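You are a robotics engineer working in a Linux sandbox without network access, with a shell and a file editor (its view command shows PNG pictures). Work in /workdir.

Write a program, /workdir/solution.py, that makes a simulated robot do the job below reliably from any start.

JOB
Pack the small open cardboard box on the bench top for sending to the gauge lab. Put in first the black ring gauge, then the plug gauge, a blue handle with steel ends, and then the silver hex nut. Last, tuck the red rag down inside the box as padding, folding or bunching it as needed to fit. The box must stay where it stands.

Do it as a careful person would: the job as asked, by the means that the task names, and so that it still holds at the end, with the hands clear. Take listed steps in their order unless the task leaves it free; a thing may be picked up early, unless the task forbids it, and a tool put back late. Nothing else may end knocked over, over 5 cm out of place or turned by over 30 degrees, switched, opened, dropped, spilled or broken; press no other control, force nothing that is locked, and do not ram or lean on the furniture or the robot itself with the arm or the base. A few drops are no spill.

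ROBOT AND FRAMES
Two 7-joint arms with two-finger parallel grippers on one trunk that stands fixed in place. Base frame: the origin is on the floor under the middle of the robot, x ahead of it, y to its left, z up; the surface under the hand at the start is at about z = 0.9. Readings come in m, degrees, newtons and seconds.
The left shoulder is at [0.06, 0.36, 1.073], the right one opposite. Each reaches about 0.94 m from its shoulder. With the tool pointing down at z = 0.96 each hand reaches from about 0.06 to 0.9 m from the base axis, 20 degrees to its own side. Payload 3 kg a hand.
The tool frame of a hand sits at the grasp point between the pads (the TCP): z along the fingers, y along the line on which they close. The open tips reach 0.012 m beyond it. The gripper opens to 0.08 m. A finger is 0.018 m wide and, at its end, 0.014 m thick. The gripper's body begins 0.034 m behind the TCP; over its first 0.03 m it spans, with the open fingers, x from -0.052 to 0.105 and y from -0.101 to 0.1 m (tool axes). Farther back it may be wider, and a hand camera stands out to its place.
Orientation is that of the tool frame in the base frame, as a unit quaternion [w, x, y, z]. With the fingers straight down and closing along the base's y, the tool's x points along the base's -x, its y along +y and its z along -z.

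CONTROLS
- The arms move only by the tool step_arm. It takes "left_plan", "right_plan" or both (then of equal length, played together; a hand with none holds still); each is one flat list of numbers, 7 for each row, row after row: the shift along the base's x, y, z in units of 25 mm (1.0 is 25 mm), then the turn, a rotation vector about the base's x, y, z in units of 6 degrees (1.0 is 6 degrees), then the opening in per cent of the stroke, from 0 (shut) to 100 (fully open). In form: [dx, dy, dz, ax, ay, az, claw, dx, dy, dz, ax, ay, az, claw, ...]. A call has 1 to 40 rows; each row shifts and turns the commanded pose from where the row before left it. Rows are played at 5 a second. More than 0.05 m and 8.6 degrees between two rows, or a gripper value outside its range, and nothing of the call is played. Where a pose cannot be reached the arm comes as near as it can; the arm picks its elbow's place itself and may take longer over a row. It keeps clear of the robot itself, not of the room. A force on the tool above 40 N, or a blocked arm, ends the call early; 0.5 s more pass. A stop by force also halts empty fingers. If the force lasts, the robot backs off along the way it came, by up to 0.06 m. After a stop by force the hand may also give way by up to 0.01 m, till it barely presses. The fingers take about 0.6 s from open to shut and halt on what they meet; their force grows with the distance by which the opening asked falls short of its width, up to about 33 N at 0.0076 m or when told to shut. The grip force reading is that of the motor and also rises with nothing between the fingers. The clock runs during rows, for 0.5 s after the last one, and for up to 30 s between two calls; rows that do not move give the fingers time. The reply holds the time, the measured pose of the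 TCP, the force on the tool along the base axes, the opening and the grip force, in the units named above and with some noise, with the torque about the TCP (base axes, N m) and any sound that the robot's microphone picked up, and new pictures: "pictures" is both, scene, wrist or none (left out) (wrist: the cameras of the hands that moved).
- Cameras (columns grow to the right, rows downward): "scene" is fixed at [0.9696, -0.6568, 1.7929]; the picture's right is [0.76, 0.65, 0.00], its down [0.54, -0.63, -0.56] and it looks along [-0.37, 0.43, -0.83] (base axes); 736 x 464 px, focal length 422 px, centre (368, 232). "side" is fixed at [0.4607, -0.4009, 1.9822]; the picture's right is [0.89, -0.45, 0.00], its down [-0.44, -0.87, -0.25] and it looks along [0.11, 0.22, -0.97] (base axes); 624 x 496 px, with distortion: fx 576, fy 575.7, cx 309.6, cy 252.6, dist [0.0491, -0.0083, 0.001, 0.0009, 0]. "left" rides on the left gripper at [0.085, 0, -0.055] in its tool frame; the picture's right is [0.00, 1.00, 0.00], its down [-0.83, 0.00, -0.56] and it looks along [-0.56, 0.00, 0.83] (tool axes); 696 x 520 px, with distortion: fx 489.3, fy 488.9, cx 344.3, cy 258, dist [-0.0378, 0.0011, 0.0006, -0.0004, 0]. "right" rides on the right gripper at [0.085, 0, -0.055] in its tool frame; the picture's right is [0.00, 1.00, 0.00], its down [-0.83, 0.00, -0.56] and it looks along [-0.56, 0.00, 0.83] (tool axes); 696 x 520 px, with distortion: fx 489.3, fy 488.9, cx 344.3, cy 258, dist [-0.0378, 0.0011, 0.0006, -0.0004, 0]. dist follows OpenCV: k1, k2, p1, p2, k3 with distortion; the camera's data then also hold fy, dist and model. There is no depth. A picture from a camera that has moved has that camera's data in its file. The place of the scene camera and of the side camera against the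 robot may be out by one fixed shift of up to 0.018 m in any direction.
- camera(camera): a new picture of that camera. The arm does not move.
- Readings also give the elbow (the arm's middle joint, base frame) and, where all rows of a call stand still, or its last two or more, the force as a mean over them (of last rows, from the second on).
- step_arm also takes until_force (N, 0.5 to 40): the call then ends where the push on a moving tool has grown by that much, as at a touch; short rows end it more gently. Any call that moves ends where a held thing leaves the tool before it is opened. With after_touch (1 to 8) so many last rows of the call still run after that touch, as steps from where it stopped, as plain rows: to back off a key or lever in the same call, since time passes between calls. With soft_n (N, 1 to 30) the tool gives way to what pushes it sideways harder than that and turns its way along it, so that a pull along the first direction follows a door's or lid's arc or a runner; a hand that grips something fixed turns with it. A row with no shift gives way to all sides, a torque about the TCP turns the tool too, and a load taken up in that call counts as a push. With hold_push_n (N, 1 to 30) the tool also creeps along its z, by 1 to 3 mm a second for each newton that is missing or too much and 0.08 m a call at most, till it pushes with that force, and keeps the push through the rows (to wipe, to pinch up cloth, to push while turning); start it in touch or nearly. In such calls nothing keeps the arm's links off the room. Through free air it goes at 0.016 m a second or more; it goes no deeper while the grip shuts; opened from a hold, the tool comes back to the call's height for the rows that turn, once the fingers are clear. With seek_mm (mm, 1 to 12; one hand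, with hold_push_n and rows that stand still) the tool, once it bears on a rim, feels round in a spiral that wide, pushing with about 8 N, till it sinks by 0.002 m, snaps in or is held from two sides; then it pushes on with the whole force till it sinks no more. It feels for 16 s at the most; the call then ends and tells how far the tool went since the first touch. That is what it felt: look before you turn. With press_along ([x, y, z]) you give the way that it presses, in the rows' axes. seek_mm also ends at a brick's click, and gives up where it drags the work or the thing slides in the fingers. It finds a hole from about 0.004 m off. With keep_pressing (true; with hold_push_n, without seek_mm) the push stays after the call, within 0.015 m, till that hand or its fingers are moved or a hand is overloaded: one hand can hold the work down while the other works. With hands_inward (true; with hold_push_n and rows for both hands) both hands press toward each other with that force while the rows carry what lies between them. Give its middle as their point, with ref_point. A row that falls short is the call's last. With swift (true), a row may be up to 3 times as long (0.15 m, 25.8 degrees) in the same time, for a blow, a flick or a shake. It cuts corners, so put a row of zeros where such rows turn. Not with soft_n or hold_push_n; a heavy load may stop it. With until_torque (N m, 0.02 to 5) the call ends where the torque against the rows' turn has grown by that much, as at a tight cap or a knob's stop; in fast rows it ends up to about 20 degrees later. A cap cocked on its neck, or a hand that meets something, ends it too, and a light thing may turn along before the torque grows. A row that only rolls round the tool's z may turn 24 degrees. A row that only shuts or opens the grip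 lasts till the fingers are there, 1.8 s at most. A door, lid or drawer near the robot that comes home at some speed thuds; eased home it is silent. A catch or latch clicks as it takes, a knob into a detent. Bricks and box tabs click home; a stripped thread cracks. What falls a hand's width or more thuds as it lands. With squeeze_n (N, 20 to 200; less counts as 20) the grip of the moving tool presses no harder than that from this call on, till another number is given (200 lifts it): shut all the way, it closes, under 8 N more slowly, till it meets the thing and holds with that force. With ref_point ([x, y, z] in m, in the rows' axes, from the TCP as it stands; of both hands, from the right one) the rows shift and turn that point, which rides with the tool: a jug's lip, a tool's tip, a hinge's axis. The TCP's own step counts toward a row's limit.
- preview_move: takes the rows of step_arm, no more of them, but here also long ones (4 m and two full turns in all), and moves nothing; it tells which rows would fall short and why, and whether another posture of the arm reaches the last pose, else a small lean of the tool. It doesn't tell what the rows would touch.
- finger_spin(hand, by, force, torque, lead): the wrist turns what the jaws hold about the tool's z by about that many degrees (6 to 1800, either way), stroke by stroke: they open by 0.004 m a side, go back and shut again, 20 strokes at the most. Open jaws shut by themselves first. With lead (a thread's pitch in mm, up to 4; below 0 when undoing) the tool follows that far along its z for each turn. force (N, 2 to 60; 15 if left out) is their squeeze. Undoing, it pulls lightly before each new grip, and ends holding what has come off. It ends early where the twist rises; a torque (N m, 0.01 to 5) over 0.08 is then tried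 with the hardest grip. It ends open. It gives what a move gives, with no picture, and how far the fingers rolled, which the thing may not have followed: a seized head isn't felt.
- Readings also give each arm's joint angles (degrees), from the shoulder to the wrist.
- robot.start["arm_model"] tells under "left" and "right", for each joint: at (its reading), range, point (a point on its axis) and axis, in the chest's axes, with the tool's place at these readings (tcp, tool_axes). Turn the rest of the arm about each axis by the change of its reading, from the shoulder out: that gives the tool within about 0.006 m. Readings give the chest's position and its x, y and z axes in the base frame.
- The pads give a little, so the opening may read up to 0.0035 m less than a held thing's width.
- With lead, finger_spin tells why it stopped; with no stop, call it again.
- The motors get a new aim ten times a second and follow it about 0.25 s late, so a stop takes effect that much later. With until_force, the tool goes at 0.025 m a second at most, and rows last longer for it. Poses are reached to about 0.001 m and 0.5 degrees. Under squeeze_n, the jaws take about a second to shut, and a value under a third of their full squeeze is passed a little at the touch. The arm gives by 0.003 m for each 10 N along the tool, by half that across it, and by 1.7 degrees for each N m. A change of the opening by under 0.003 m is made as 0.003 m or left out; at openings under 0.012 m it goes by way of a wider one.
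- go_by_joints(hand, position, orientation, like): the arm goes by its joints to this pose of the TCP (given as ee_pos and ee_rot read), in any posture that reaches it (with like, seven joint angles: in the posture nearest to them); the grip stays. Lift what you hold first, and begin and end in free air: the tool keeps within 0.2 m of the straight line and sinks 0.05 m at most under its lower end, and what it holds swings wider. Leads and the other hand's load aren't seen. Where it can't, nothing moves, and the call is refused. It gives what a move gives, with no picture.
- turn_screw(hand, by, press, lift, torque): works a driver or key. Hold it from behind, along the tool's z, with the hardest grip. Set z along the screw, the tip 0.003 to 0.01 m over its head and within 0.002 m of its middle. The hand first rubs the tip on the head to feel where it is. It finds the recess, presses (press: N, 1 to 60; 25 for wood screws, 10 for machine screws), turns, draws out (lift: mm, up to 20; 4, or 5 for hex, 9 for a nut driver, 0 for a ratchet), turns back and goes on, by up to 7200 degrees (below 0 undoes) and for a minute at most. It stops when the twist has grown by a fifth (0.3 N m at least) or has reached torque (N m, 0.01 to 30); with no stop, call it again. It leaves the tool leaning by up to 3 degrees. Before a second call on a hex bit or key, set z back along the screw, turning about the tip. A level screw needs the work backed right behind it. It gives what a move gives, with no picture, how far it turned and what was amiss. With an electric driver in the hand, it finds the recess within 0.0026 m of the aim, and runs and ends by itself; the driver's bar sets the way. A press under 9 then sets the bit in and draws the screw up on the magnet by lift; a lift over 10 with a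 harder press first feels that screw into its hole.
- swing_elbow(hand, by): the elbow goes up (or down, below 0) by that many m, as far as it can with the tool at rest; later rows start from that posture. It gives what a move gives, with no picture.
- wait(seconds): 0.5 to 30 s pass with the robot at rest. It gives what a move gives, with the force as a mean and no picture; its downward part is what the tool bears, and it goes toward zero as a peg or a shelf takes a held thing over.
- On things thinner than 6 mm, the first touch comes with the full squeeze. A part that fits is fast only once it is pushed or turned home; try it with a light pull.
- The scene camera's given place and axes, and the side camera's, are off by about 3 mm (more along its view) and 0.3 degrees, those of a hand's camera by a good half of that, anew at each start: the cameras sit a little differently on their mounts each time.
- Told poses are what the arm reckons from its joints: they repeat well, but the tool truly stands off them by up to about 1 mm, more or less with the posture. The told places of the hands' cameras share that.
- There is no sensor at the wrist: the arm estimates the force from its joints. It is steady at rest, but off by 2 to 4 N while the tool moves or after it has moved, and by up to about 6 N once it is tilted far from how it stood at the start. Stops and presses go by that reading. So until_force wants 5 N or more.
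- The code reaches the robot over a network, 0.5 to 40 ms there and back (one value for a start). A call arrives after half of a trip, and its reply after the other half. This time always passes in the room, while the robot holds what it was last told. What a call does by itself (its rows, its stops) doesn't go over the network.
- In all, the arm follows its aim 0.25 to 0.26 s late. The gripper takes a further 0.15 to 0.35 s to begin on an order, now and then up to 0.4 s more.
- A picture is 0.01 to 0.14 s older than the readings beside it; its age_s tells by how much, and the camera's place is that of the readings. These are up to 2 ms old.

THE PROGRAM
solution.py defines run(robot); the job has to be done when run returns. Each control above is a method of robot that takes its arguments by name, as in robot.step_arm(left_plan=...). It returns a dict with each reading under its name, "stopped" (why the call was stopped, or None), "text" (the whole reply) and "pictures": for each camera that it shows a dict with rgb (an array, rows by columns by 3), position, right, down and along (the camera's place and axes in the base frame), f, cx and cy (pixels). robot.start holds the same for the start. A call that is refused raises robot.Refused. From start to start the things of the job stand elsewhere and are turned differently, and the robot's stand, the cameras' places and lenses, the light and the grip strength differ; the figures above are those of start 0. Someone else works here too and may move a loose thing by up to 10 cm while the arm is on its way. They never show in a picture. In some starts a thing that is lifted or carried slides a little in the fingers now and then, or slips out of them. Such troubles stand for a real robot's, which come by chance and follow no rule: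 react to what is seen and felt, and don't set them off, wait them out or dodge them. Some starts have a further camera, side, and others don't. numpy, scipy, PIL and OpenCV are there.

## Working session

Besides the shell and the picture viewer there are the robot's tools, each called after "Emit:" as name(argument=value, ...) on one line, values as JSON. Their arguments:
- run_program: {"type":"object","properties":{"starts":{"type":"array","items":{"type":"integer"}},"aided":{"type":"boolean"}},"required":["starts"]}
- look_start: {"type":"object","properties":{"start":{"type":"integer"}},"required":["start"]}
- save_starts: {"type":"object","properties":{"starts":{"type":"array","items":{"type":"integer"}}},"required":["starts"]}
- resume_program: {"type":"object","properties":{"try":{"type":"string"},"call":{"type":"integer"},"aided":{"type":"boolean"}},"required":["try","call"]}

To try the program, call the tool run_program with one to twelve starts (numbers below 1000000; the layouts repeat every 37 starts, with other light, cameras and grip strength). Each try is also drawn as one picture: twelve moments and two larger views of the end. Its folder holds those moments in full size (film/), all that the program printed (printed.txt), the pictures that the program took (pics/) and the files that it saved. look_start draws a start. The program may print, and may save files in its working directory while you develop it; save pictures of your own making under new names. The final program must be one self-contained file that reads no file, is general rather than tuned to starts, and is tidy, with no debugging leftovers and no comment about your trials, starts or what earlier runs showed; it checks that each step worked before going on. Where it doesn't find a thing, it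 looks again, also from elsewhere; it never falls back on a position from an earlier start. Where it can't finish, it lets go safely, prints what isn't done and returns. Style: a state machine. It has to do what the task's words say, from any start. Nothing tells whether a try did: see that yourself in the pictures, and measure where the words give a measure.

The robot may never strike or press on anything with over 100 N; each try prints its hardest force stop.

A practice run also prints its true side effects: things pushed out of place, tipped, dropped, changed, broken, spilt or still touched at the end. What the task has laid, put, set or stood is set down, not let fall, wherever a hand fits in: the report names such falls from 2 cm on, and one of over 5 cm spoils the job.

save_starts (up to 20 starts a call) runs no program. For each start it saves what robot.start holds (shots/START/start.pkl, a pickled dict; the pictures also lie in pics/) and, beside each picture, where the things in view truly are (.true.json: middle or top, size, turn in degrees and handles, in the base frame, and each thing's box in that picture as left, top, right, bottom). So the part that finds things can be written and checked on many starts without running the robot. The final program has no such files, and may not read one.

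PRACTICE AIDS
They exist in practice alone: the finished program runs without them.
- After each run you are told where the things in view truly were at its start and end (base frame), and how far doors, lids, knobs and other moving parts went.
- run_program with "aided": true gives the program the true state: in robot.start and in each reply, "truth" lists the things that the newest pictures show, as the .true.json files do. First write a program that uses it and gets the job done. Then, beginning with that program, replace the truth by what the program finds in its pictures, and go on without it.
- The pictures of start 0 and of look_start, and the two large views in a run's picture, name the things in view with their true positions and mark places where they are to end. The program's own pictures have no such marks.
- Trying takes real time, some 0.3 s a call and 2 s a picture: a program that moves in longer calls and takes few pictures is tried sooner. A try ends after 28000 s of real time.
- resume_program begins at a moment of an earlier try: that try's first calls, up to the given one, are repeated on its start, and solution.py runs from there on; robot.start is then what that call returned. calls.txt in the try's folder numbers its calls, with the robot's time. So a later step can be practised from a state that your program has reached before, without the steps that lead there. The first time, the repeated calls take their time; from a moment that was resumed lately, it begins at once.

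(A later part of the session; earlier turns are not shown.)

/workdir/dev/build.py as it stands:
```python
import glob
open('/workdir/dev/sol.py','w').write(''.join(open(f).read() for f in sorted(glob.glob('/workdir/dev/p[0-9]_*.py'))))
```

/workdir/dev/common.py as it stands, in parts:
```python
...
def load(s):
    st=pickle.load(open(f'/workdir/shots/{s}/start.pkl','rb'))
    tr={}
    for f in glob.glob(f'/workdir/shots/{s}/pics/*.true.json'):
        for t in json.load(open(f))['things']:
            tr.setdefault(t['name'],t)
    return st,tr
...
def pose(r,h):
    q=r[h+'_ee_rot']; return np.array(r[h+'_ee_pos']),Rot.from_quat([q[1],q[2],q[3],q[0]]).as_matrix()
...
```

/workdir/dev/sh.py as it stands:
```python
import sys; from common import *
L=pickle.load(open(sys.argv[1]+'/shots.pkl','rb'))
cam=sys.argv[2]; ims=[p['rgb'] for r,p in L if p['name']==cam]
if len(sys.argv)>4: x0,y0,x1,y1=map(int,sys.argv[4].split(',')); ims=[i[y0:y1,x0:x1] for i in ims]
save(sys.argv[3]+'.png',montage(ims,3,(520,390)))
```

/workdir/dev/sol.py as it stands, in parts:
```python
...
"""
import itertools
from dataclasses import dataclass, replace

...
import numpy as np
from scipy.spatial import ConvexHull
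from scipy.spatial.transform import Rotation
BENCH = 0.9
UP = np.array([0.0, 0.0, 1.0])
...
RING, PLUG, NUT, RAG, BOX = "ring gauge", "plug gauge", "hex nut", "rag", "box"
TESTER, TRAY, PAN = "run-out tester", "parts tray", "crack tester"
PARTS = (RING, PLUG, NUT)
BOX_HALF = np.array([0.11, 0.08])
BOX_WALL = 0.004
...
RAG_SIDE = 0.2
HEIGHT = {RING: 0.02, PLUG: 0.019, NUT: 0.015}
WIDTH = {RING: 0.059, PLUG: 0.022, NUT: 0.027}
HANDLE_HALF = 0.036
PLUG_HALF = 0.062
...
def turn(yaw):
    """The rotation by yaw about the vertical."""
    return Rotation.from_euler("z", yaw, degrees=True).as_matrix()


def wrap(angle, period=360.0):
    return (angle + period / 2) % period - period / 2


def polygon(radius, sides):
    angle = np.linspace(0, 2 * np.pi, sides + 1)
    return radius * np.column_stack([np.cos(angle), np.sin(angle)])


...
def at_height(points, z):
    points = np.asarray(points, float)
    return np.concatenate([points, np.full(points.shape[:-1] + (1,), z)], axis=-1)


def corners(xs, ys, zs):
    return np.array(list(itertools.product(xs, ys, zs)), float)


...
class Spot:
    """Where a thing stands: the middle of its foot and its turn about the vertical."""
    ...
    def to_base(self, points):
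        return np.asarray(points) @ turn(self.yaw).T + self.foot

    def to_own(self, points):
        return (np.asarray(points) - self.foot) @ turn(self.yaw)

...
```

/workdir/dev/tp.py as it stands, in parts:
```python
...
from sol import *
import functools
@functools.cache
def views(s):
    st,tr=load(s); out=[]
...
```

View /workdir/view/a.png

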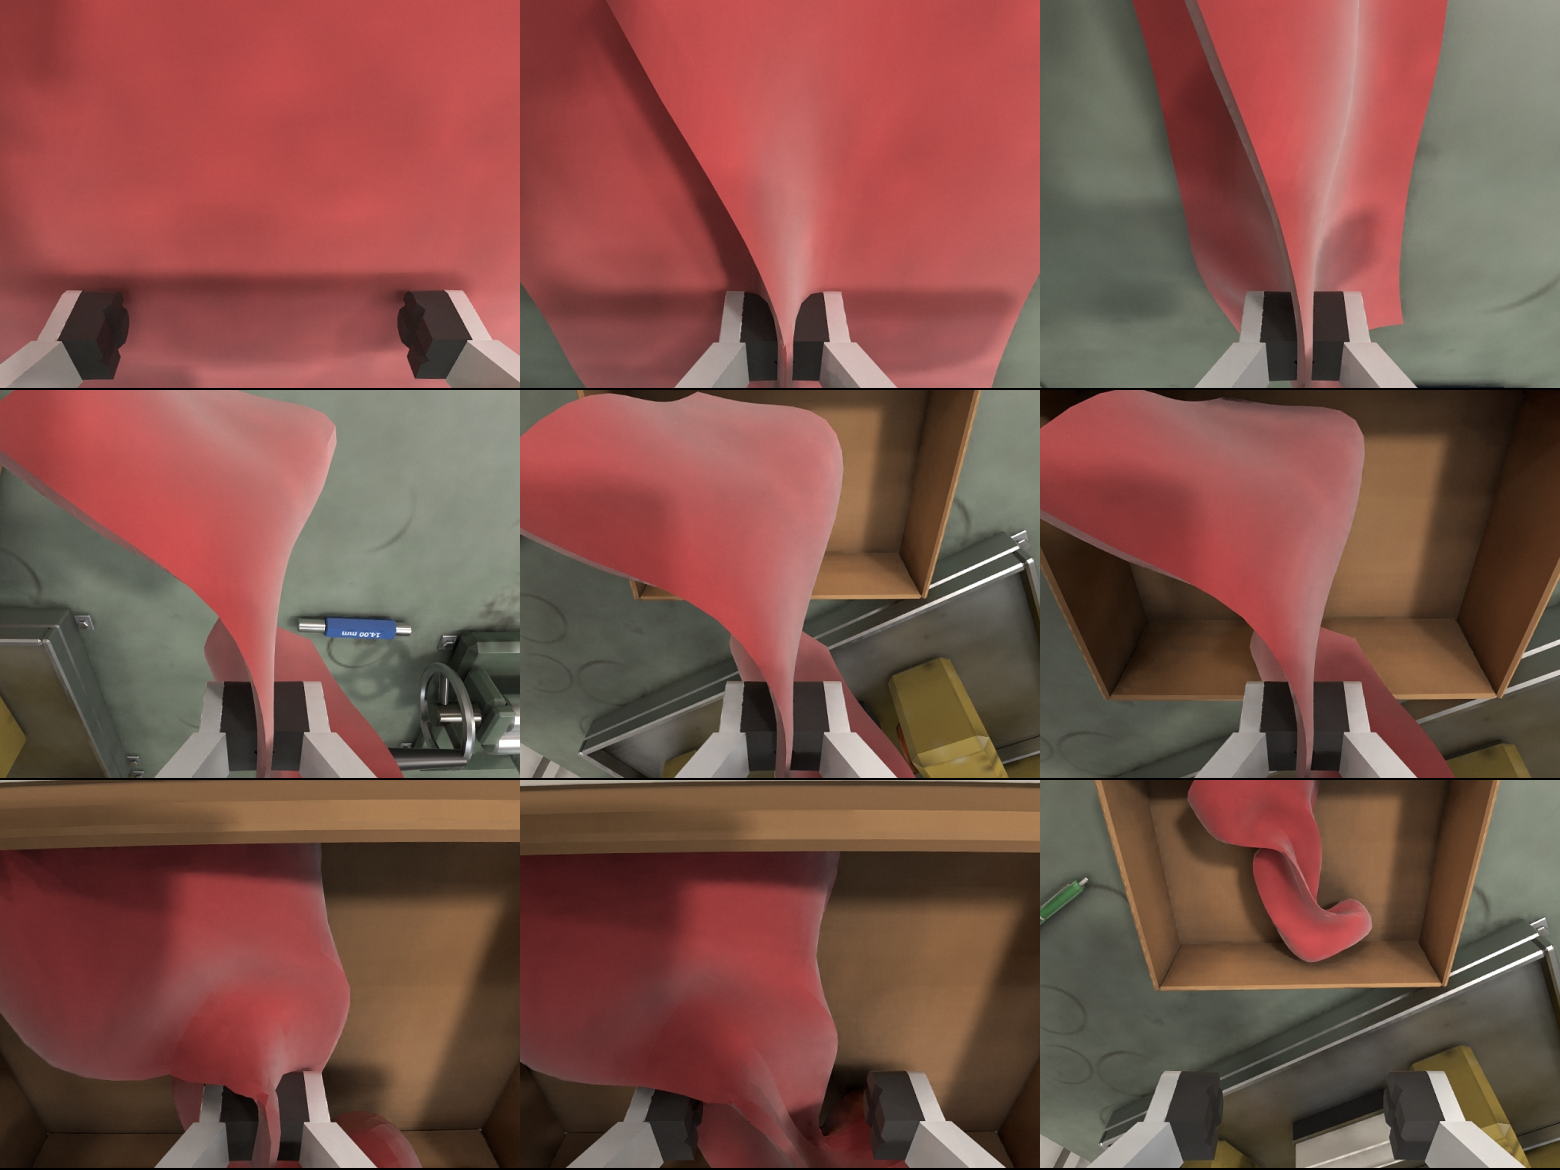

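View /workdir/view/b.png

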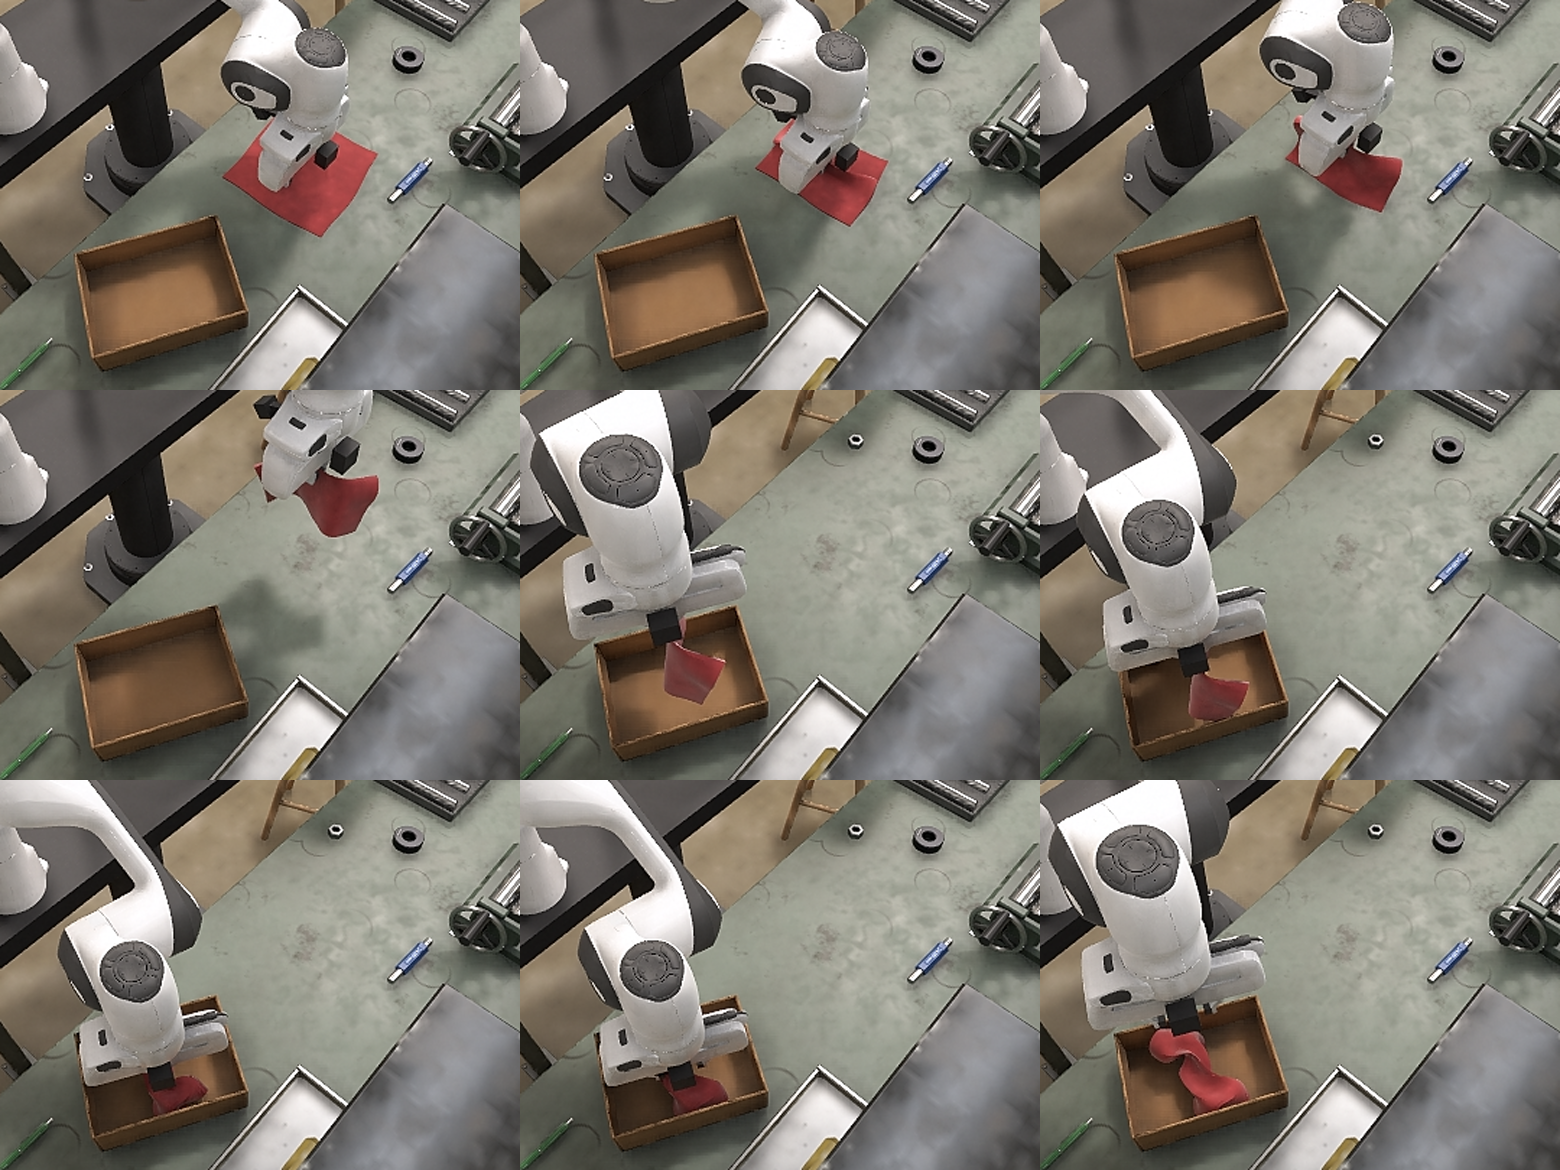

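```bash
cd /workdir
cat > dev/p2_hand.py <<'EOF'
# ---------------------------------------------------------------- the hand and the arm
# A pose is an array (x, y, z, yaw, roll, pitch). With all angles zero the fingers point
# down and close along the base's y; a negative pitch raises the hand's camera.

FINGERS_DOWN = np.diag([-1.0, 1.0, -1.0])
SHOULDER = {"left": np.array([0.06, 0.36, 1.073]), "right": np.array([0.06, -0.36, 1.073])}
MID_TWIST = {"left": -45.0, "right": 45.0}
MAX_TWIST = 146.0
MAX_STRETCH = 0.715
CAMERA = np.array([0.085, 0.0, -0.055])
SIGHT = np.array([-0.5, 0.0, 0.866])


class Solid:
    """A convex body; distances are taken to its face planes, so they err on the safe side."""

    def __init__(self, *vertices):
        points = np.vstack(vertices)
        hull = ConvexHull(points)
        self.vertices = points[hull.vertices]
        self.planes = np.unique(hull.equations.round(5), axis=0)

    def distance(self, points):
        return (self.planes[:, :3] @ points.T + self.planes[:, 3:]).max(0).min(initial=1.0)


def slab(half_x, half_y, z):
    return corners((-half_x, half_x), (-half_y, half_y), [z])


BODY = [
    Solid(slab(0.019, 0.101, -0.034), slab(0.032, 0.101, -0.085), slab(0.032, 0.101, -0.107)),
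    Solid(corners((-0.052, -0.02), (-0.016, 0.016), (-0.045, -0.078))),
    Solid([(x, y, z) for y in (-0.013, 0.013) for x, z in
           ((0.096, -0.048), (0.11, -0.067), (0.092, -0.08), (0.074, -0.06), (0.03, -0.085), (0.03, -0.095))]),
    Solid(at_height(polygon(0.047, 8), -0.107), at_height(polygon(0.047, 8), -0.16),
          corners((0.065,), (-0.065,), (-0.11, -0.15))),
]


@functools.lru_cache(maxsize=None)
def finger_solids(opening):
    solids = []
    for side in (-1, 1):
        def section(half_x, inner, outer, z):
            return corners((-half_x, half_x), side * (opening / 2 + np.array([inner, outer])), [z])
        solids.append(Solid(section(0.009, 0, 0.014, 0.012), section(0.009, 0, 0.015, -0.005)))
        solids.append(Solid(section(0.009, 0, 0.015, -0.005), section(0.011, 0.004, 0.026, -0.022),
                            section(0.011, 0.004, 0.026, -0.034)))
    return solids


def frames(poses):
    """The tool axes of poses, as the columns of rotation matrices."""
    return Rotation.from_euler("ZXY", poses[..., 3:] * [1, 1, -1], degrees=True).as_matrix() @ FINGERS_DOWN


def depth_below(solids, poses):
    """How far the solids reach below the TCP."""
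    return -(frames(poses)[..., 2, :] @ np.vstack([solid.vertices for solid in solids]).T).min(-1)


def backed_off(pose, distance):
    return pose - np.append(distance * frames(pose)[:, 2], np.zeros(3))


def shifted(pose, shift):
    return pose + np.append(shift, np.zeros(3))


def bearing(side, points):
    return np.degrees(np.arctan2(points[..., 1] - SHOULDER[side][1], points[..., 0] - SHOULDER[side][0]))


def unwound(side, poses):
    """The poses with each yaw on the turn that the last joint can take."""
    poses = np.array(poses, float)
    middle = bearing(side, poses) + MID_TWIST[side]
    poses[..., 3] = middle + wrap(poses[..., 3] - middle)
    return poses


def wrist_of(side, poses):
    """The wrist's centre, its bending axis and the last joint's angle."""
    x, y, z = np.moveaxis(frames(poses), -1, 0)
    flange = poses[..., :3] - 0.207 * z
    hinge = np.cross(z, SHOULDER[side] - flange)
    hinge /= np.linalg.norm(hinge, axis=-1, keepdims=True)
    inward = np.cross(hinge, z)
    return flange + 0.088 * inward, hinge, np.degrees(np.arctan2((inward * y).sum(-1), (inward * x).sum(-1)))


def strain(side, poses):
    """What it costs the arm to take poses: near zero if easy, infinite if out of reach."""
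    wrist, _, twist = wrist_of(side, poses)
    stretch = np.linalg.norm(wrist - SHOULDER[side], axis=-1)
    twist = np.abs(wrap(twist - MID_TWIST[side]))
    cost = 1000 * np.maximum(stretch - 0.7, 0) + 0.02 * twist + 0.3 * np.maximum(twist - 125, 0)
    return np.where((stretch < MAX_STRETCH) & (twist < MAX_TWIST), cost, np.inf)


# ---------------------------------------------------------------- what stands on the bench

def spaced(low, high, step):
    return np.linspace(low, high, int((high - low) / step) + 2)


def block(xs, ys, zs, step=0.006):
    """Points on the sides and the top of an upright block."""
    points = corners(*(spaced(*span, step) for span in (xs, ys, zs)))
    return points[np.isin(points[:, 0], xs) | np.isin(points[:, 1], ys) | (points[:, 2] == zs[1])]


def drum(radius, zs, step=0.005):
    """Points on an upright cylinder."""
    circles = [(radius, z) for z in spaced(*zs, step)] + [(r, z) for r in spaced(0, radius, step)[:-1] for z in zs]
    return np.vstack([at_height(polygon(r, int(7 * r / step) + 1), z) for r, z in circles])


def walls(half_x, half_y, height, step=0.005):
    """Points on the walls of an open box."""
    points = block((-half_x, half_x), (-half_y, half_y), (0.0, height), step)
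    return points[(np.abs(points[:, 0]) == half_x) | (np.abs(points[:, 1]) == half_y)]


# The run-out tester's own origin lies under its front roller. It is bolted to the bench,
# as is the crack tester to its right, so it also tells where that and the bench's edge are.
BENCH_EDGE = -0.41
SHAPES = {
    RING: drum(WIDTH[RING] / 2, (0.0, HEIGHT[RING])),
    NUT: drum(0.0155, (0.0, HEIGHT[NUT])),
    PLUG: np.vstack([drum(0.011, (-HANDLE_HALF, HANDLE_HALF)), drum(0.007, (-PLUG_HALF, PLUG_HALF))])[:, ::-1]
    * [1, 1, HEIGHT[PLUG] / WIDTH[PLUG]] + UP * HEIGHT[PLUG] / 2,
    BOX: np.vstack([walls(*BOX_HALF, 0.07), walls(*BOX_HALF - BOX_WALL, 0.07)]),
    TRAY: block((-0.1, 0.1), (-0.125, 0.125), (0.0, 0.026), 0.008),
    TESTER: np.vstack([
        block((-0.05, 0.1), (-0.12, 0.12), (0.0, 0.02)),
        block((-0.04, 0.1), (-0.11, 0.11), (0.02, 0.03), 0.008),
        block((-0.04, -0.024), (-0.136, 0.136), (0.0, 0.01)),
        block((-0.03, 0.07), (-0.118, -0.098), (0.02, 0.09)),
        block((-0.03, 0.07), (0.098, 0.118), (0.02, 0.09)),
        block((-0.018, 0.06), (-0.098, 0.098), (0.052, 0.088), 0.008),
        block((0.07, 0.15), (-0.035, 0.035), (0.03, 0.24), 0.015),
        drum(0.051, (-0.16, -0.15))[:, [0, 2, 1]] + 0.07 * UP,
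        drum(0.009, (-0.165, -0.118))[:, [0, 2, 1]] + 0.07 * UP,
        drum(0.009, (-0.222, -0.16))[:, [0, 2, 1]] + 0.115 * UP,
        block((-0.08, 0.01), (-1.03, -0.515), (0.0, 0.047), 0.012),
        block((0.01, 0.06), (-1.03, -0.515), (0.0, 0.13), 0.015),
        block((-0.03, 0.02), (-0.97, -0.93), (0.047, 0.24), 0.015)]),
}


class Obstacles:
    """The things at their spots, as one cloud of points."""

    def __init__(self, spots):
        clouds = [spot.to_base(SHAPES[name]) for name, spot in spots.items() if name in SHAPES]
        self.points = np.vstack(clouds + [np.zeros((1, 3))])
        self.tree = cKDTree(self.points)

    def gap(self, side, pose, solids):
        """The least distance from the hand's solids, the wrist and the forearm; rough beyond 0.025."""
        own = frames(pose).T @ (self.points - pose[:3]).T
        near = own[:, (np.abs(own[0]) < 0.135) & (np.abs(own[1]) < 0.126) & (np.abs(own[2]) < 0.185)].T
        wrist, hinge, _ = wrist_of(side, pose)
        balls = np.array([wrist + along * (SHOULDER[side] - wrist) + across * hinge
                          for along in (0.0, 0.1, 0.2, 0.3) for across in (-0.06, 0.0, 0.06)])
        arm = min(self.tree.query(balls, distance_upper_bound=0.1)[0].min(), wrist[2] - BENCH) - 0.062
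        return min(arm, *(solid.distance(near) for solid in solids))


EOF
cat > dev/p4_plan.py <<'EOF'
# ---------------------------------------------------------------- planning

TRAVEL_GAP = 0.02
GOOD_GAP = 0.01
LEAST_GAP = 0.002
HOVER = 0.09
NEAR = 0.035
TIP_HEIGHT = 0.003
RELEASE = 0.012


class Trouble(Exception):
    """A step could not be planned or did not work."""


@dataclass(frozen=True)
class Plan:
    side: str
    pose: np.ndarray
    opening: float
    cost: float
    gap: float
    skew: float = 0.0


@dataclass(frozen=True)
class Style:
    """The ways to take a thing: its symmetry, how askew the jaws may close, and the other choices."""
    period: float
    skew: float
    openings: tuple
    rolls: tuple = (0,)
    shifts: tuple = (0.0,)


STYLES = {
    RING: Style(5, 0, (0.08, 0.07), shifts=(0.0, -0.004, 0.004)),
    PLUG: Style(180, 55, (0.046, 0.034, 0.06, 0.08), (0, -7, 7), (0.0, -0.012, 0.012, -0.024, 0.024)),
    NUT: Style(60, 15, (0.054, 0.042), (0, -7, 7)),
    RAG: Style(90, 15, (0.08,)),
}


def cheapest(costs, gaps_at):
    """The index, full cost and gap of the best candidate; tight gaps cost extra.

    gaps_at(index) yields a candidate's gaps, and is asked no further than needed.
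    """
    best = (None, np.inf, 0.0)
    for index in np.argsort(costs):
        if costs[index] >= best[1]:
            break
        gap = GOOD_GAP
        for found in gaps_at(index):
            gap = min(gap, found)
            cost = costs[index] + 1e6 * (GOOD_GAP - gap) ** 2
            if gap < LEAST_GAP or cost >= best[1]:
                break
        else:
            best = (index, cost, gap)
    return best


def plan_grasp(side, name, spot, obstacles):
    """The best grasp of a thing by one hand, which comes in along its fingers; None if there is none."""
    style = STYLES[name]
    turns = [t for t in range(0, 360, 5) if abs(wrap(t, style.period)) <= style.skew]
    turns, roll, pitch, shift, opening = corners(turns, style.rolls, range(-55, 36, 5),
                                                 style.shifts, style.openings).T
    skew = np.abs(wrap(turns, style.period))
    poses = np.column_stack([np.tile(spot.foot + UP * HEIGHT[name] / 2, (len(turns), 1)),
                             spot.yaw + turns, roll, pitch])
    along = np.radians(spot.yaw + (0 if name == PLUG else turns))
    poses[:, 0] += shift * np.cos(along)
    poses[:, 1] += shift * np.sin(along)
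    rise = np.zeros(len(poses))
    for value in style.openings:
        rise[opening == value] = depth_below(finger_solids(value), poses[opening == value])
    rise += TIP_HEIGHT - HEIGHT[name] / 2
    closing = frames(poses)[:, :, 1]
    poses[:, :3] += rise[:, None] * (UP - closing * closing[:, 2:]) / (1 - closing[:, 2:] ** 2)
    poses = unwound(side, poses)
    costs = (strain(side, poses) + np.abs(pitch) + 0.5 * np.maximum(pitch, 0) + 2 * np.abs(roll)
             + skew + 600 * np.abs(shift) + 50 * opening)
    costs[poses[:, 2] - depth_below(BODY, poses) < BENCH + 0.006] = np.inf
    if name == PLUG:
        costs[opening * np.cos(np.radians(skew)) < WIDTH[PLUG] + 0.012 * np.sin(np.radians(skew))] = np.inf

    def gaps_at(index):
        solids = BODY + finger_solids(opening[index])
        for distance in np.linspace(0, HOVER, 7):
            yield obstacles.gap(side, backed_off(poses[index], distance), solids)
        hover = backed_off(poses[index], HOVER)
        yield obstacles.gap(side, hover, solids) - GOOD_GAP if np.isfinite(strain(side, hover)) else 0.0

    index, cost, gap = cheapest(costs, gaps_at)
    return None if index is None else Plan(side, poses[index], opening[index], cost, gap, skew[index])


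def plan_set_down(side, poses, costs, floor, width, load, obstacles, top):
    """The best of the poses, each lowered till the load meets the floor, to be reached from the height top."""
    opening = round(width + RELEASE, 3)
    poses = unwound(side, poses)
    poses[:, 2] += floor + depth_below(finger_solids(round(width, 3)) + [load], poses)
    solids = BODY + finger_solids(opening) + [load]

    def gaps_at(index):
        for z in spaced(poses[index, 2], top, 0.015):
            yield obstacles.gap(side, np.r_[poses[index, :2], z, poses[index, 3:]], solids)

    index, cost, gap = cheapest(costs + strain(side, poses), gaps_at)
    return None if index is None else Plan(side, poses[index], opening, cost, gap)


def line(start, end, step=0.02):
    """Poses from after start up to end, one for each row."""
    count = max(np.linalg.norm(end[:3] - start[:3]) / step, np.abs(end[3:] - start[3:]).sum() / 7, 1)
    return np.linspace(start, end, int(np.ceil(count)) + 1)[1:]


def plan_route(side, start, goal, solids, obstacles):
    """Poses through free air from start to goal, rising only as far as the things on the way ask."""
    def gap(pose):
        return min(obstacles.gap(side, pose, solids), pose[2] - depth_below(solids, pose) - BENCH)

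    def free_height(pose):
        lifts = (lift for lift in np.arange(0, 0.3, 0.01) if gap(shifted(pose, lift * UP)) >= TRAVEL_GAP)
        return pose[2] + next(lifts, 0.3)

    least = min(0.7 * TRAVEL_GAP, gap(start) - 0.001, gap(goal) - 0.001)
    for retreat in (0.0, 0.06, 0.15):
        first, last = (shifted(pose, turn(bearing(side, pose)) @ [-retreat, 0, 0]) for pose in (start, goal))
        level = np.vstack([first, line(first, last)])
        steps = np.arange(len(level))
        slopes = 0.02 * np.maximum(np.abs(steps - steps[:, None]) - 1, 0)
        level[:, 2] = (np.array([free_height(pose) for pose in level]) - slopes).max(1)
        path = np.vstack([line(start, level[0]), level[1:], line(level[-1], goal)])
        if np.isfinite(strain(side, path[2:])).all() and all(gap(pose) > least for pose in path):
            return path
    raise Trouble(f"there is no free way for the {side} hand")


EOF
python - <<'EOF'
import re
p='/workdir/dev/p1_head.py'; s=open(p).read()
s=s.replace("import itertools\n","import functools\nimport itertools\n").replace("import ConvexHull","import ConvexHull, cKDTree")
s=s.replace("""def corners(xs, ys, zs):
    return np.array(list(itertools.product(xs, ys, zs)), float)""",'''def corners(*choices):
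    """Every combination of the choices, one to a row."""
    return np.stack(np.meshgrid(*choices, indexing="ij"), -1).reshape(-1, len(choices)).astype(float)''')
s=s.replace("NUT: 0.015}","NUT: 0.015, RAG: 0.002}")
open(p,'w').write(s)
EOF
cat > dev/tg.py <<'EOF'
import build, time
from common import *
from sol import *
def spots(s):
    st,tr=load(s); off=np.array(tr['shop rag']['centre'][:2])-[0.683,-0.152]
    T={n:Spot(*tr[k]['centre'][:2],tr[k]['yaw']) for n,k in((RING,RING),(NUT,NUT),(PLUG,PLUG),(BOX,'shipping box'))}
    T[TESTER]=Spot(*off+[.9,.18]);T[TRAY]=Spot(*off+[.63,.4]);T[RAG]=Spot(*off+[.683,-.152],6)
    return T
if __name__=='__main__':
  for s in range(20):
    T=spots(s)
    for n in PARTS+(RAG,):
        o=Obstacles(T); t=time.time()
        P=[p for p in (plan_grasp(h,n,T[n],o) for h in('right','left')) if p]
        if not P: print(s,n,'NONE',T[n]); T.pop(n); continue
        p=min(P,key=lambda p:p.cost+20*(p.side=='left'))
        if p.cost>12: print(s,n,p.side,p.pose.round(3).tolist(),'op',p.opening,'skew',p.skew,'cost %.0f gap %.1f t %.1f'%(p.cost,p.gap*1e3,time.time()-t),'R %.3f'%np.linalg.norm(T[n].xy-SHOULDER[p.side][:2]))
        T.pop(n)
  print(len(o.points))
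EOF
cd dev; python tg.py
```

```text
0 ring gauge right [0.685, 0.175, 0.916, 212.0, 0.0, -10.0] op 0.08 skew 0.0 cost 20 gap 9.5 t 0.1 R 0.826
0 plug gauge right [0.839, -0.068, 0.921, 87.0, -7.0, 10.0] op 0.046 skew 0.0 cost 48 gap 10.0 t 0.8 R 0.838
1 ring gauge left [0.864, 0.073, 0.917, -191.0, 0.0, -20.0] op 0.08 skew 0.0 cost 31 gap 9.3 t 0.1 R 0.858
1 plug gauge right [0.858, -0.112, 0.917, 195.0, 0.0, -15.0] op 0.046 skew 0.0 cost 22 gap 10.0 t 0.6 R 0.836
2 plug gauge right [0.906, -0.071, 0.924, 54.0, -7.0, 35.0] op 0.08 skew 45.0 cost 156 gap 6.2 t 0.6 R 0.900
2 hex nut right [0.825, 0.017, 0.918, 169.0, 0.0, -25.0] op 0.054 skew 0.0 cost 31 gap 10.0 t 0.1 R 0.853
3 ring gauge right [0.717, 0.104, 0.916, 203.0, 0.0, -5.0] op 0.08 skew 0.0 cost 12 gap 9.2 t 0.1 R 0.804
4 plug gauge right [0.85, -0.013, 0.924, 211.0, -7.0, -30.0] op 0.08 skew 55.0 cost 133 gap 6.3 t 1.8 R 0.869
5 ring gauge left [0.901, 0.102, 0.918, -190.0, 0.0, -30.0] op 0.08 skew 0.0 cost 41 gap 9.2 t 0.1 R 0.884
5 hex nut left [0.874, 0.226, 0.917, -167.0, 0.0, -15.0] op 0.054 skew 0.0 cost 20 gap 10.0 t 0.1 R 0.825
6 plug gauge left [0.89, 0.056, 0.918, -43.0, 0.0, 30.0] op 0.046 skew 0.0 cost 74 gap 10.0 t 0.5 R 0.906
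8 ring gauge right [0.82, 0.069, 0.918, 190.0, 0.0, -30.0] op 0.08 skew 0.0 cost 37 gap 9.4 t 0.1 R 0.873
8 plug gauge right [0.935, -0.207, 0.923, 54.0, -7.0, 35.0] op 0.06 skew 10.0 cost 101 gap 10.0 t 0.6 R 0.897
10 plug gauge right [0.709, 0.116, 0.919, 134.0, -7.0, 0.0] op 0.046 skew 0.0 cost 17 gap 10.0 t 0.5 R 0.806
10 hex nut right [0.792, 0.024, 0.917, 195.0, 0.0, -15.0] op 0.054 skew 0.0 cost 20 gap 10.0 t 0.1 R 0.827
11 plug gauge left [0.864, 0.155, 0.92, -89.0, 7.0, 5.0] op 0.046 skew 5.0 cost 44 gap 10.0 t 0.5 R 0.831
11 hex nut right [0.718, 0.113, 0.916, 196.0, 0.0, -10.0] op 0.054 skew 0.0 cost 15 gap 10.0 t 0.1 R 0.810
12 plug gauge right [0.898, -0.212, 0.917, 34.0, 0.0, 20.0] op 0.046 skew 0.0 cost 36 gap 10.0 t 0.5 R 0.851
12 hex nut left [0.857, 0.063, 0.918, -190.0, 0.0, -25.0] op 0.054 skew 0.0 cost 30 gap 10.0 t 0.1 R 0.851
13 hex nut left [0.862, 0.158, 0.916, -19.0, 0.0, 10.0] op 0.054 skew 5.0 cost 29 gap 9.9 t 0.1 R 0.827
14 plug gauge left [0.845, 0.021, 0.918, -46.0, 0.0, 25.0] op 0.046 skew 5.0 cost 61 gap 9.0 t 0.6 R 0.876
15 ring gauge right [0.862, -0.005, 0.918, 194.0, 0.0, -30.0] op 0.08 skew 0.0 cost 37 gap 9.5 t 0.2 R 0.877
16 ring gauge right [0.899, -0.038, 0.918, 202.0, 0.0, -50.0] op 0.07 skew 0.0 cost 97 gap 4.1 t 0.2 R 0.903
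16 plug gauge left [0.839, 0.147, 0.916, -41.0, 0.0, 5.0] op 0.06 skew 15.0 cost 45 gap 9.7 t 0.7 R 0.826
17 plug gauge right [0.934, -0.152, 0.918, 175.0, 0.0, -40.0] op 0.046 skew 0.0 cost 63 gap 10.0 t 0.5 R 0.921
17 hex nut right [0.851, 0.013, 0.918, 185.0, 0.0, -30.0] op 0.054 skew 0.0 cost 35 gap 10.0 t 0.1 R 0.875
18 ring gauge right [0.907, -0.037, 0.918, 184.0, 0.0, -50.0] op 0.08 skew 0.0 cost 63 gap 7.8 t 0.1 R 0.910
18 plug gauge right [0.766, 0.08, 0.917, 213.0, 0.0, -15.0] op 0.046 skew 0.0 cost 23 gap 10.0 t 0.6 R 0.832
19 plug gauge left [0.808, 0.095, 0.919, -87.0, 7.0, 0.0] op 0.046 skew 0.0 cost 17 gap 10.0 t 0.6 R 0.794
14519
```

```bash
cd /workdir; python - <<'EOF'
p='/workdir/dev/p4_plan.py'; s=open(p).read()
s=s.replace('''    costs = (strain(side, poses) + np.abs(pitch) + 0.5 * np.maximum(pitch, 0) + 2 * np.abs(roll)
             + skew + 600 * np.abs(shift) + 50 * opening)
''','''    shallow = (opening / 2 + 0.014) * np.abs(closing[:, 2])
    costs = (strain(side, poses) + np.abs(pitch) + 0.5 * np.maximum(pitch, 0) + 1e6 * shallow ** 2
             + skew + 600 * np.abs(shift) + 50 * opening)
''')
s=s.replace('''def line(start, end, step=0.02):''','''def plan_stow(name, box, grasp, width, load, obstacles):
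    """A set-down in the box by the right hand.

    The hand's body is nearly as long as the box, so it is rolled till one end clears the rim.
    """
    along, across, half_turn, roll, lean, fall = corners(
        np.arange(-0.06, 0.061, 0.005), np.arange(-0.045, 0.046, 0.0075), (-90, 90),
        (10, 12.5, 15, 17.5), (0, -5, 5), (0.0, 0.006, 0.012)).T
    points = box.to_base(np.column_stack([along, across, fall - box.z]))
    poses = np.column_stack([points, box.yaw + half_turn, -roll * np.sign(along * half_turn), grasp.pose[5] + lean])
    aside = np.abs(np.column_stack([along, across])) - SLOTS[name]
    costs = 500 * np.linalg.norm(aside, axis=1) + 0.5 * roll + np.abs(lean) + 2000 * fall
    return plan_set_down("right", poses, costs, BOX_FLOOR, width, load, obstacles, BOX_RIM + 0.05)


def plan_relay(spots, grasp, width, load, obstacles):
    """A set-down, with the grasp's tilt, on free bench top that the right hand reaches from straight above."""
    points = corners(np.arange(0.07, 0.3, 0.02) + spots[TESTER].x + BENCH_EDGE, np.arange(-0.3, 0.3, 0.02), [0.0])
    yaw = bearing(grasp.side, points) + grasp.pose[3] - bearing(grasp.side, grasp.pose)
    poses = np.column_stack([points, yaw, np.tile(grasp.pose[4:], (len(points), 1))])
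    away = np.linalg.norm(points[:, :2] - SHOULDER["right"][:2], axis=1)
    room = obstacles.tree.query(points + (BENCH + 0.01) * UP)[0]
    on_rag = np.abs(spots[RAG].to_own(points)[:, :2]).max(1) < RAG_SIDE / 2 + 0.05
    costs = (20 * np.linalg.norm(points[:, :2] - grasp.pose[:2], axis=1) + 300 * np.maximum(away - 0.72, 0)
             + 1000 * np.maximum(0.09 - room, 0) + 25 * on_rag)
    costs[away > 0.77] = np.inf
    return plan_set_down(grasp.side, poses, costs, BENCH, width, load, obstacles, BENCH + 0.06)


def viewpoints(side, target, distance):
    """Poses in reach that put the target in the middle of the hand's picture, one for each way round."""
    found = []
    for yaw in (0, 60, 180, -60, 120):
        yaw = bearing(side, target) + yaw * np.sign(MID_TWIST[side])
        poses = np.array([[*target, yaw, 0, pitch] for pitch in (-20, -5, -35, 10)])
        poses[:, :3] -= frames(poses) @ (CAMERA + distance * SIGHT)
        found += list(unwound(side, poses[strain(side, poses) < 8])[:1])
    return found


def line(start, end, step=0.02):''')
s=s.replace("RELEASE = 0.012\n","RELEASE = 0.012\nSLOTS = {RING: (0.045, 0.025), PLUG: (0.045, 0.0), NUT: (0.04, 0.037)}\n")
open(p,'w').write(s)
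EOF
cat > dev/tg2.py <<'EOF'
from tg import *
def load_of(name,spot,pose):
    return Solid((replace(spot,yaw=pose[3]).to_base(SHAPES[name])-pose[:3])@frames(pose))
for s in range(20):
    T=spots(s)
    for n in PARTS:
        o=Obstacles(T); t=time.time()
        p=min([p for p in (plan_grasp(h,n,T[n],o) for h in('right','left')) if p],key=lambda p:p.cost+20*(p.side=='left'))
        sp=T.pop(n); o=Obstacles(T); L=load_of(n,sp,p.pose); q=None; t=time.time()
        if p.side=='right' and p.skew<=15 and -15<=p.pose[5]<=5: q=plan_stow(n,T[BOX],p,WIDTH[n],L,o)
        msg=''
        if q is None or q.cost>45:
            if q: msg+='(direct cost %.0f) '%q.cost
            r=plan_relay(T,p,WIDTH[n],L,o); msg+='relay %s %s c%.0f'%(p.side,r.pose.round(2).tolist(),r.cost)
            T[n]=sp=Spot(*r.pose[:2],r.pose[3]); p=plan_grasp('right',n,sp,Obstacles(T)); T.pop(n); L=load_of(n,sp,p.pose); msg+=' g%.0f'%p.cost
            q=plan_stow(n,T[BOX],p,WIDTH[n],L,o)
        T[n]=Spot(*q.pose[:2],q.pose[3],BOX_FLOOR)
        print(s,n[:4],T[BOX].to_own(q.pose[:3]).round(3).tolist(),q.pose[3:].round().tolist(),'c%.0f gap%.1f t%.1f'%(q.cost,q.gap*1e3,time.time()-t),msg)
EOF
cd dev; python tg2.py
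```

```text
0 ring [-0.04, -0.023, 0.03] [-32.0, 18.0, -10.0] c13 gap10.0 t0.3 
0 plug [0.045, 0.0, 0.028] [-32.0, -15.0, 0.0] c26 gap7.8 t3.5 relay right [0.68, 0.0, 0.92, 96.59, -7.0, 10.0] c4 g3
0 hex  [-0.03, 0.037, 0.023] [148.0, -15.0, 0.0] c19 gap8.0 t1.2 
1 ring [0.04, -0.022, 0.027] [86.0, -15.0, 0.0] c12 gap9.4 t0.3 relay left [0.7, -0.1, 0.92, -207.05, 0.0, -20.0] c7 g4
1 plug [-0.045, -0.0, 0.031] [86.0, 18.0, -15.0] c24 gap8.5 t2.6 
1 hex  [0.03, 0.038, 0.023] [-94.0, 15.0, 0.0] c20 gap8.0 t1.3 
2 ring [-0.04, 0.022, 0.027] [-4.0, -15.0, 0.0] c11 gap9.4 t0.2 
2 plug [0.045, 0.0, 0.028] [-4.0, 15.0, 0.0] c25 gap7.8 t1.9 relay right [0.69, -0.04, 0.92, 62.05, -7.0, 35.0] c4 g2
2 hex  [-0.03, -0.038, 0.023] [176.0, 15.0, 0.0] c24 gap8.0 t2.1 relay right [0.69, -0.02, 0.92, 171.12, 0.0, -25.0] c5 g3
3 ring [0.04, 0.022, 0.029] [6.0, 18.0, -5.0] c12 gap10.0 t0.2 
3 plug [-0.045, 0.0, 0.028] [6.0, -15.0, 0.0] c25 gap7.8 t1.6 
3 hex  [0.04, -0.037, 0.034] [6.0, 10.0, 5.0] c41 gap7.6 t5.5 
4 ring [0.04, -0.023, 0.027] [91.0, -15.0, 0.0] c12 gap9.4 t0.2 
4 plug [-0.045, 0.0, 0.028] [91.0, 15.0, 0.0] c25 gap7.8 t3.2 relay right [0.71, -0.06, 0.92, 211.22, 0.0, -35.0] c12 g3
4 hex  [0.03, 0.037, 0.023] [-89.0, 15.0, 0.0] c20 gap8.0 t1.4 
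5 ring [-0.04, 0.023, 0.027] [79.0, -15.0, 0.0] c12 gap9.4 t0.3 relay left [0.68, 0.0, 0.92, -203.07, 0.0, -30.0] c8 g4
5 plug [0.045, 0.0, 0.028] [79.0, 15.0, 0.0] c25 gap7.8 t2.9 relay left [0.66, 0.02, 0.91, -35.56, 0.0, 0.0] c3 g4
5 hex  [-0.03, -0.038, 0.023] [-101.0, 15.0, 0.0] c20 gap8.0 t1.5 relay left [0.66, 0.02, 0.92, -187.19, 0.0, -15.0] c8 g3
6 ring [-0.04, 0.023, 0.027] [-14.0, -15.0, 0.0] c12 gap9.4 t0.2 relay left [0.66, 0.1, 0.92, -67.98, 0.0, 0.0] c14 g4
6 plug [0.045, 0.0, 0.028] [-14.0, 15.0, 0.0] c25 gap7.8 t2.6 relay left [0.66, 0.1, 0.92, -46.35, 0.0, 30.0] c16 g3
6 hex  [-0.03, -0.038, 0.023] [166.0, 15.0, 0.0] c20 gap8.0 t1.4 
7 ring [0.04, -0.022, 0.027] [16.0, -15.0, 0.0] c11 gap9.4 t0.2 relay left [0.62, 0.08, 0.92, -68.92, 0.0, 0.0] c3 g4
7 plug [-0.045, 0.0, 0.028] [16.0, 15.0, 0.0] c25 gap7.8 t1.9 relay left [0.68, 0.0, 0.91, 1.35, 0.0, 0.0] c4 g4
7 hex  [0.04, 0.038, 0.034] [16.0, -10.0, 5.0] c33 gap8.1 t3.9 
8 ring [0.04, -0.022, 0.027] [89.0, -15.0, 0.0] c12 gap9.4 t0.3 relay right [0.68, 0.0, 0.92, 190.74, 0.0, -30.0] c5 g4
8 plug [-0.045, -0.0, 0.028] [89.0, 15.0, 0.0] c25 gap7.8 t3.2 relay right [0.72, -0.1, 0.92, 51.31, 0.0, 30.0] c5 g3
8 hex  [0.03, 0.038, 0.023] [-91.0, 15.0, 0.0] c20 gap8.0 t1.3 
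9 ring [-0.04, -0.022, 0.029] [30.0, 18.0, -5.0] c12 gap10.0 t0.2 
9 plug [0.045, -0.0, 0.028] [30.0, -15.0, 0.0] c24 gap7.8 t1.6 
9 hex  [-0.04, 0.038, 0.034] [30.0, 10.0, 5.0] c40 gap7.6 t5.4 
10 ring [0.04, -0.022, 0.027] [92.0, -15.0, 0.0] c12 gap9.4 t0.2 
10 plug [-0.045, 0.0, 0.028] [92.0, 15.0, 0.0] c26 gap7.8 t3.7 relay left [0.63, 0.08, 0.91, -51.66, 0.0, 0.0] c2 g3
10 hex  [0.025, 0.03, 0.026] [-88.0, 18.0, -15.0] c22 gap8.2 t2.2 
11 ring [-0.04, -0.022, 0.027] [68.0, 15.0, 0.0] c11 gap9.4 t0.2 
11 plug [0.045, -0.0, 0.028] [68.0, -15.0, 0.0] c25 gap7.8 t2.7 relay left [0.68, 0.0, 0.92, -104.83, 7.0, 5.0] c5 g2
11 hex  [-0.03, 0.037, 0.025] [-112.0, -18.0, -10.0] c25 gap8.7 t2.3 
12 ring [0.04, -0.022, 0.027] [92.0, -15.0, 0.0] c12 gap9.4 t0.2 
12 plug [-0.045, 0.0, 0.028] [92.0, 15.0, 0.0] c26 gap7.8 t3.4 relay right [0.69, -0.04, 0.92, 50.91, 0.0, 20.0] c6 g3
12 hex  [0.03, 0.038, 0.023] [-88.0, 15.0, 0.0] c19 gap8.0 t1.3 relay left [0.69, -0.02, 0.92, -200.66, 0.0, -25.0] c6 g3
13 ring [-0.04, 0.023, 0.027] [-12.0, -15.0, 0.0] c12 gap9.4 t0.2 
13 plug [0.045, -0.0, 0.028] [-12.0, 15.0, 0.0] c25 gap7.8 t2.8 relay left [0.67, 0.02, 0.91, -55.36, 0.0, 0.0] c3 g3
13 hex  [-0.03, -0.037, 0.023] [168.0, 15.0, 0.0] c21 gap8.0 t1.6 relay left [0.67, 0.02, 0.92, -34.0, 0.0, 10.0] c6 g3
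14 ring [0.04, -0.022, 0.027] [85.0, -15.0, 0.0] c12 gap9.4 t0.2 
14 plug [-0.045, -0.0, 0.028] [85.0, 15.0, 0.0] c25 gap7.8 t2.4 relay left [0.63, 0.02, 0.92, -53.43, 0.0, 25.0] c5 g3
14 hex  [0.03, 0.038, 0.023] [-95.0, 15.0, 0.0] c21 gap8.0 t1.7 
15 ring [-0.04, 0.023, 0.027] [-56.0, -15.0, 0.0] c12 gap9.4 t0.3 relay right [0.67, 0.02, 0.92, 202.04, 0.0, -30.0] c6 g4
15 plug [0.045, -0.0, 0.028] [-56.0, 15.0, 0.0] c26 gap7.8 t2.5 
15 hex  [-0.03, -0.037, 0.023] [124.0, 15.0, 0.0] c18 gap8.0 t1.1 
16 ring [0.04, 0.022, 0.027] [56.0, 15.0, 0.0] c11 gap9.4 t0.2 relay right [0.67, 0.02, 0.92, 212.96, 0.0, -50.0] c11 g4
16 plug [-0.045, 0.0, 0.028] [56.0, -15.0, 0.0] c25 gap7.8 t1.9 relay left [0.67, 0.02, 0.92, -54.83, 0.0, 5.0] c5 g3
16 hex  [0.04, -0.038, 0.034] [56.0, 10.0, 5.0] c40 gap7.6 t5.2 
17 ring [-0.04, 0.022, 0.027] [-30.0, -15.0, 0.0] c12 gap9.4 t0.2 
17 plug [0.045, 0.0, 0.028] [-30.0, 15.0, 0.0] c26 gap7.8 t3.3 relay right [0.7, -0.04, 0.92, 188.17, 0.0, -40.0] c7 g4
17 hex  [-0.03, -0.038, 0.023] [150.0, 15.0, 0.0] c19 gap8.0 t1.2 relay right [0.7, -0.04, 0.92, 186.32, 0.0, -30.0] c5 g3
18 ring [-0.04, 0.022, 0.027] [99.0, -15.0, 0.0] c12 gap9.4 t0.3 relay right [0.63, 0.0, 0.92, 195.42, 0.0, -50.0] c8 g4
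18 plug [0.045, 0.0, 0.031] [99.0, 18.0, -15.0] c24 gap8.5 t2.6 
18 hex  [-0.03, -0.037, 0.023] [-81.0, 15.0, 0.0] c19 gap8.0 t1.2 relay left [0.63, 0.08, 0.91, -56.25, 0.0, 0.0] c5 g3
19 ring [0.04, -0.023, 0.027] [-36.0, -15.0, 0.0] c12 gap9.4 t0.3 relay left [0.63, 0.06, 0.92, -71.97, 0.0, 0.0] c3 g4
19 plug [-0.045, 0.0, 0.028] [-36.0, 15.0, 0.0] c26 gap7.8 t3.3 relay left [0.67, 0.02, 0.92, -96.69, 0.0, 5.0] c4 g2
19 hex  [0.03, 0.038, 0.023] [144.0, 15.0, 0.0] c19 gap8.0 t1.1 
```

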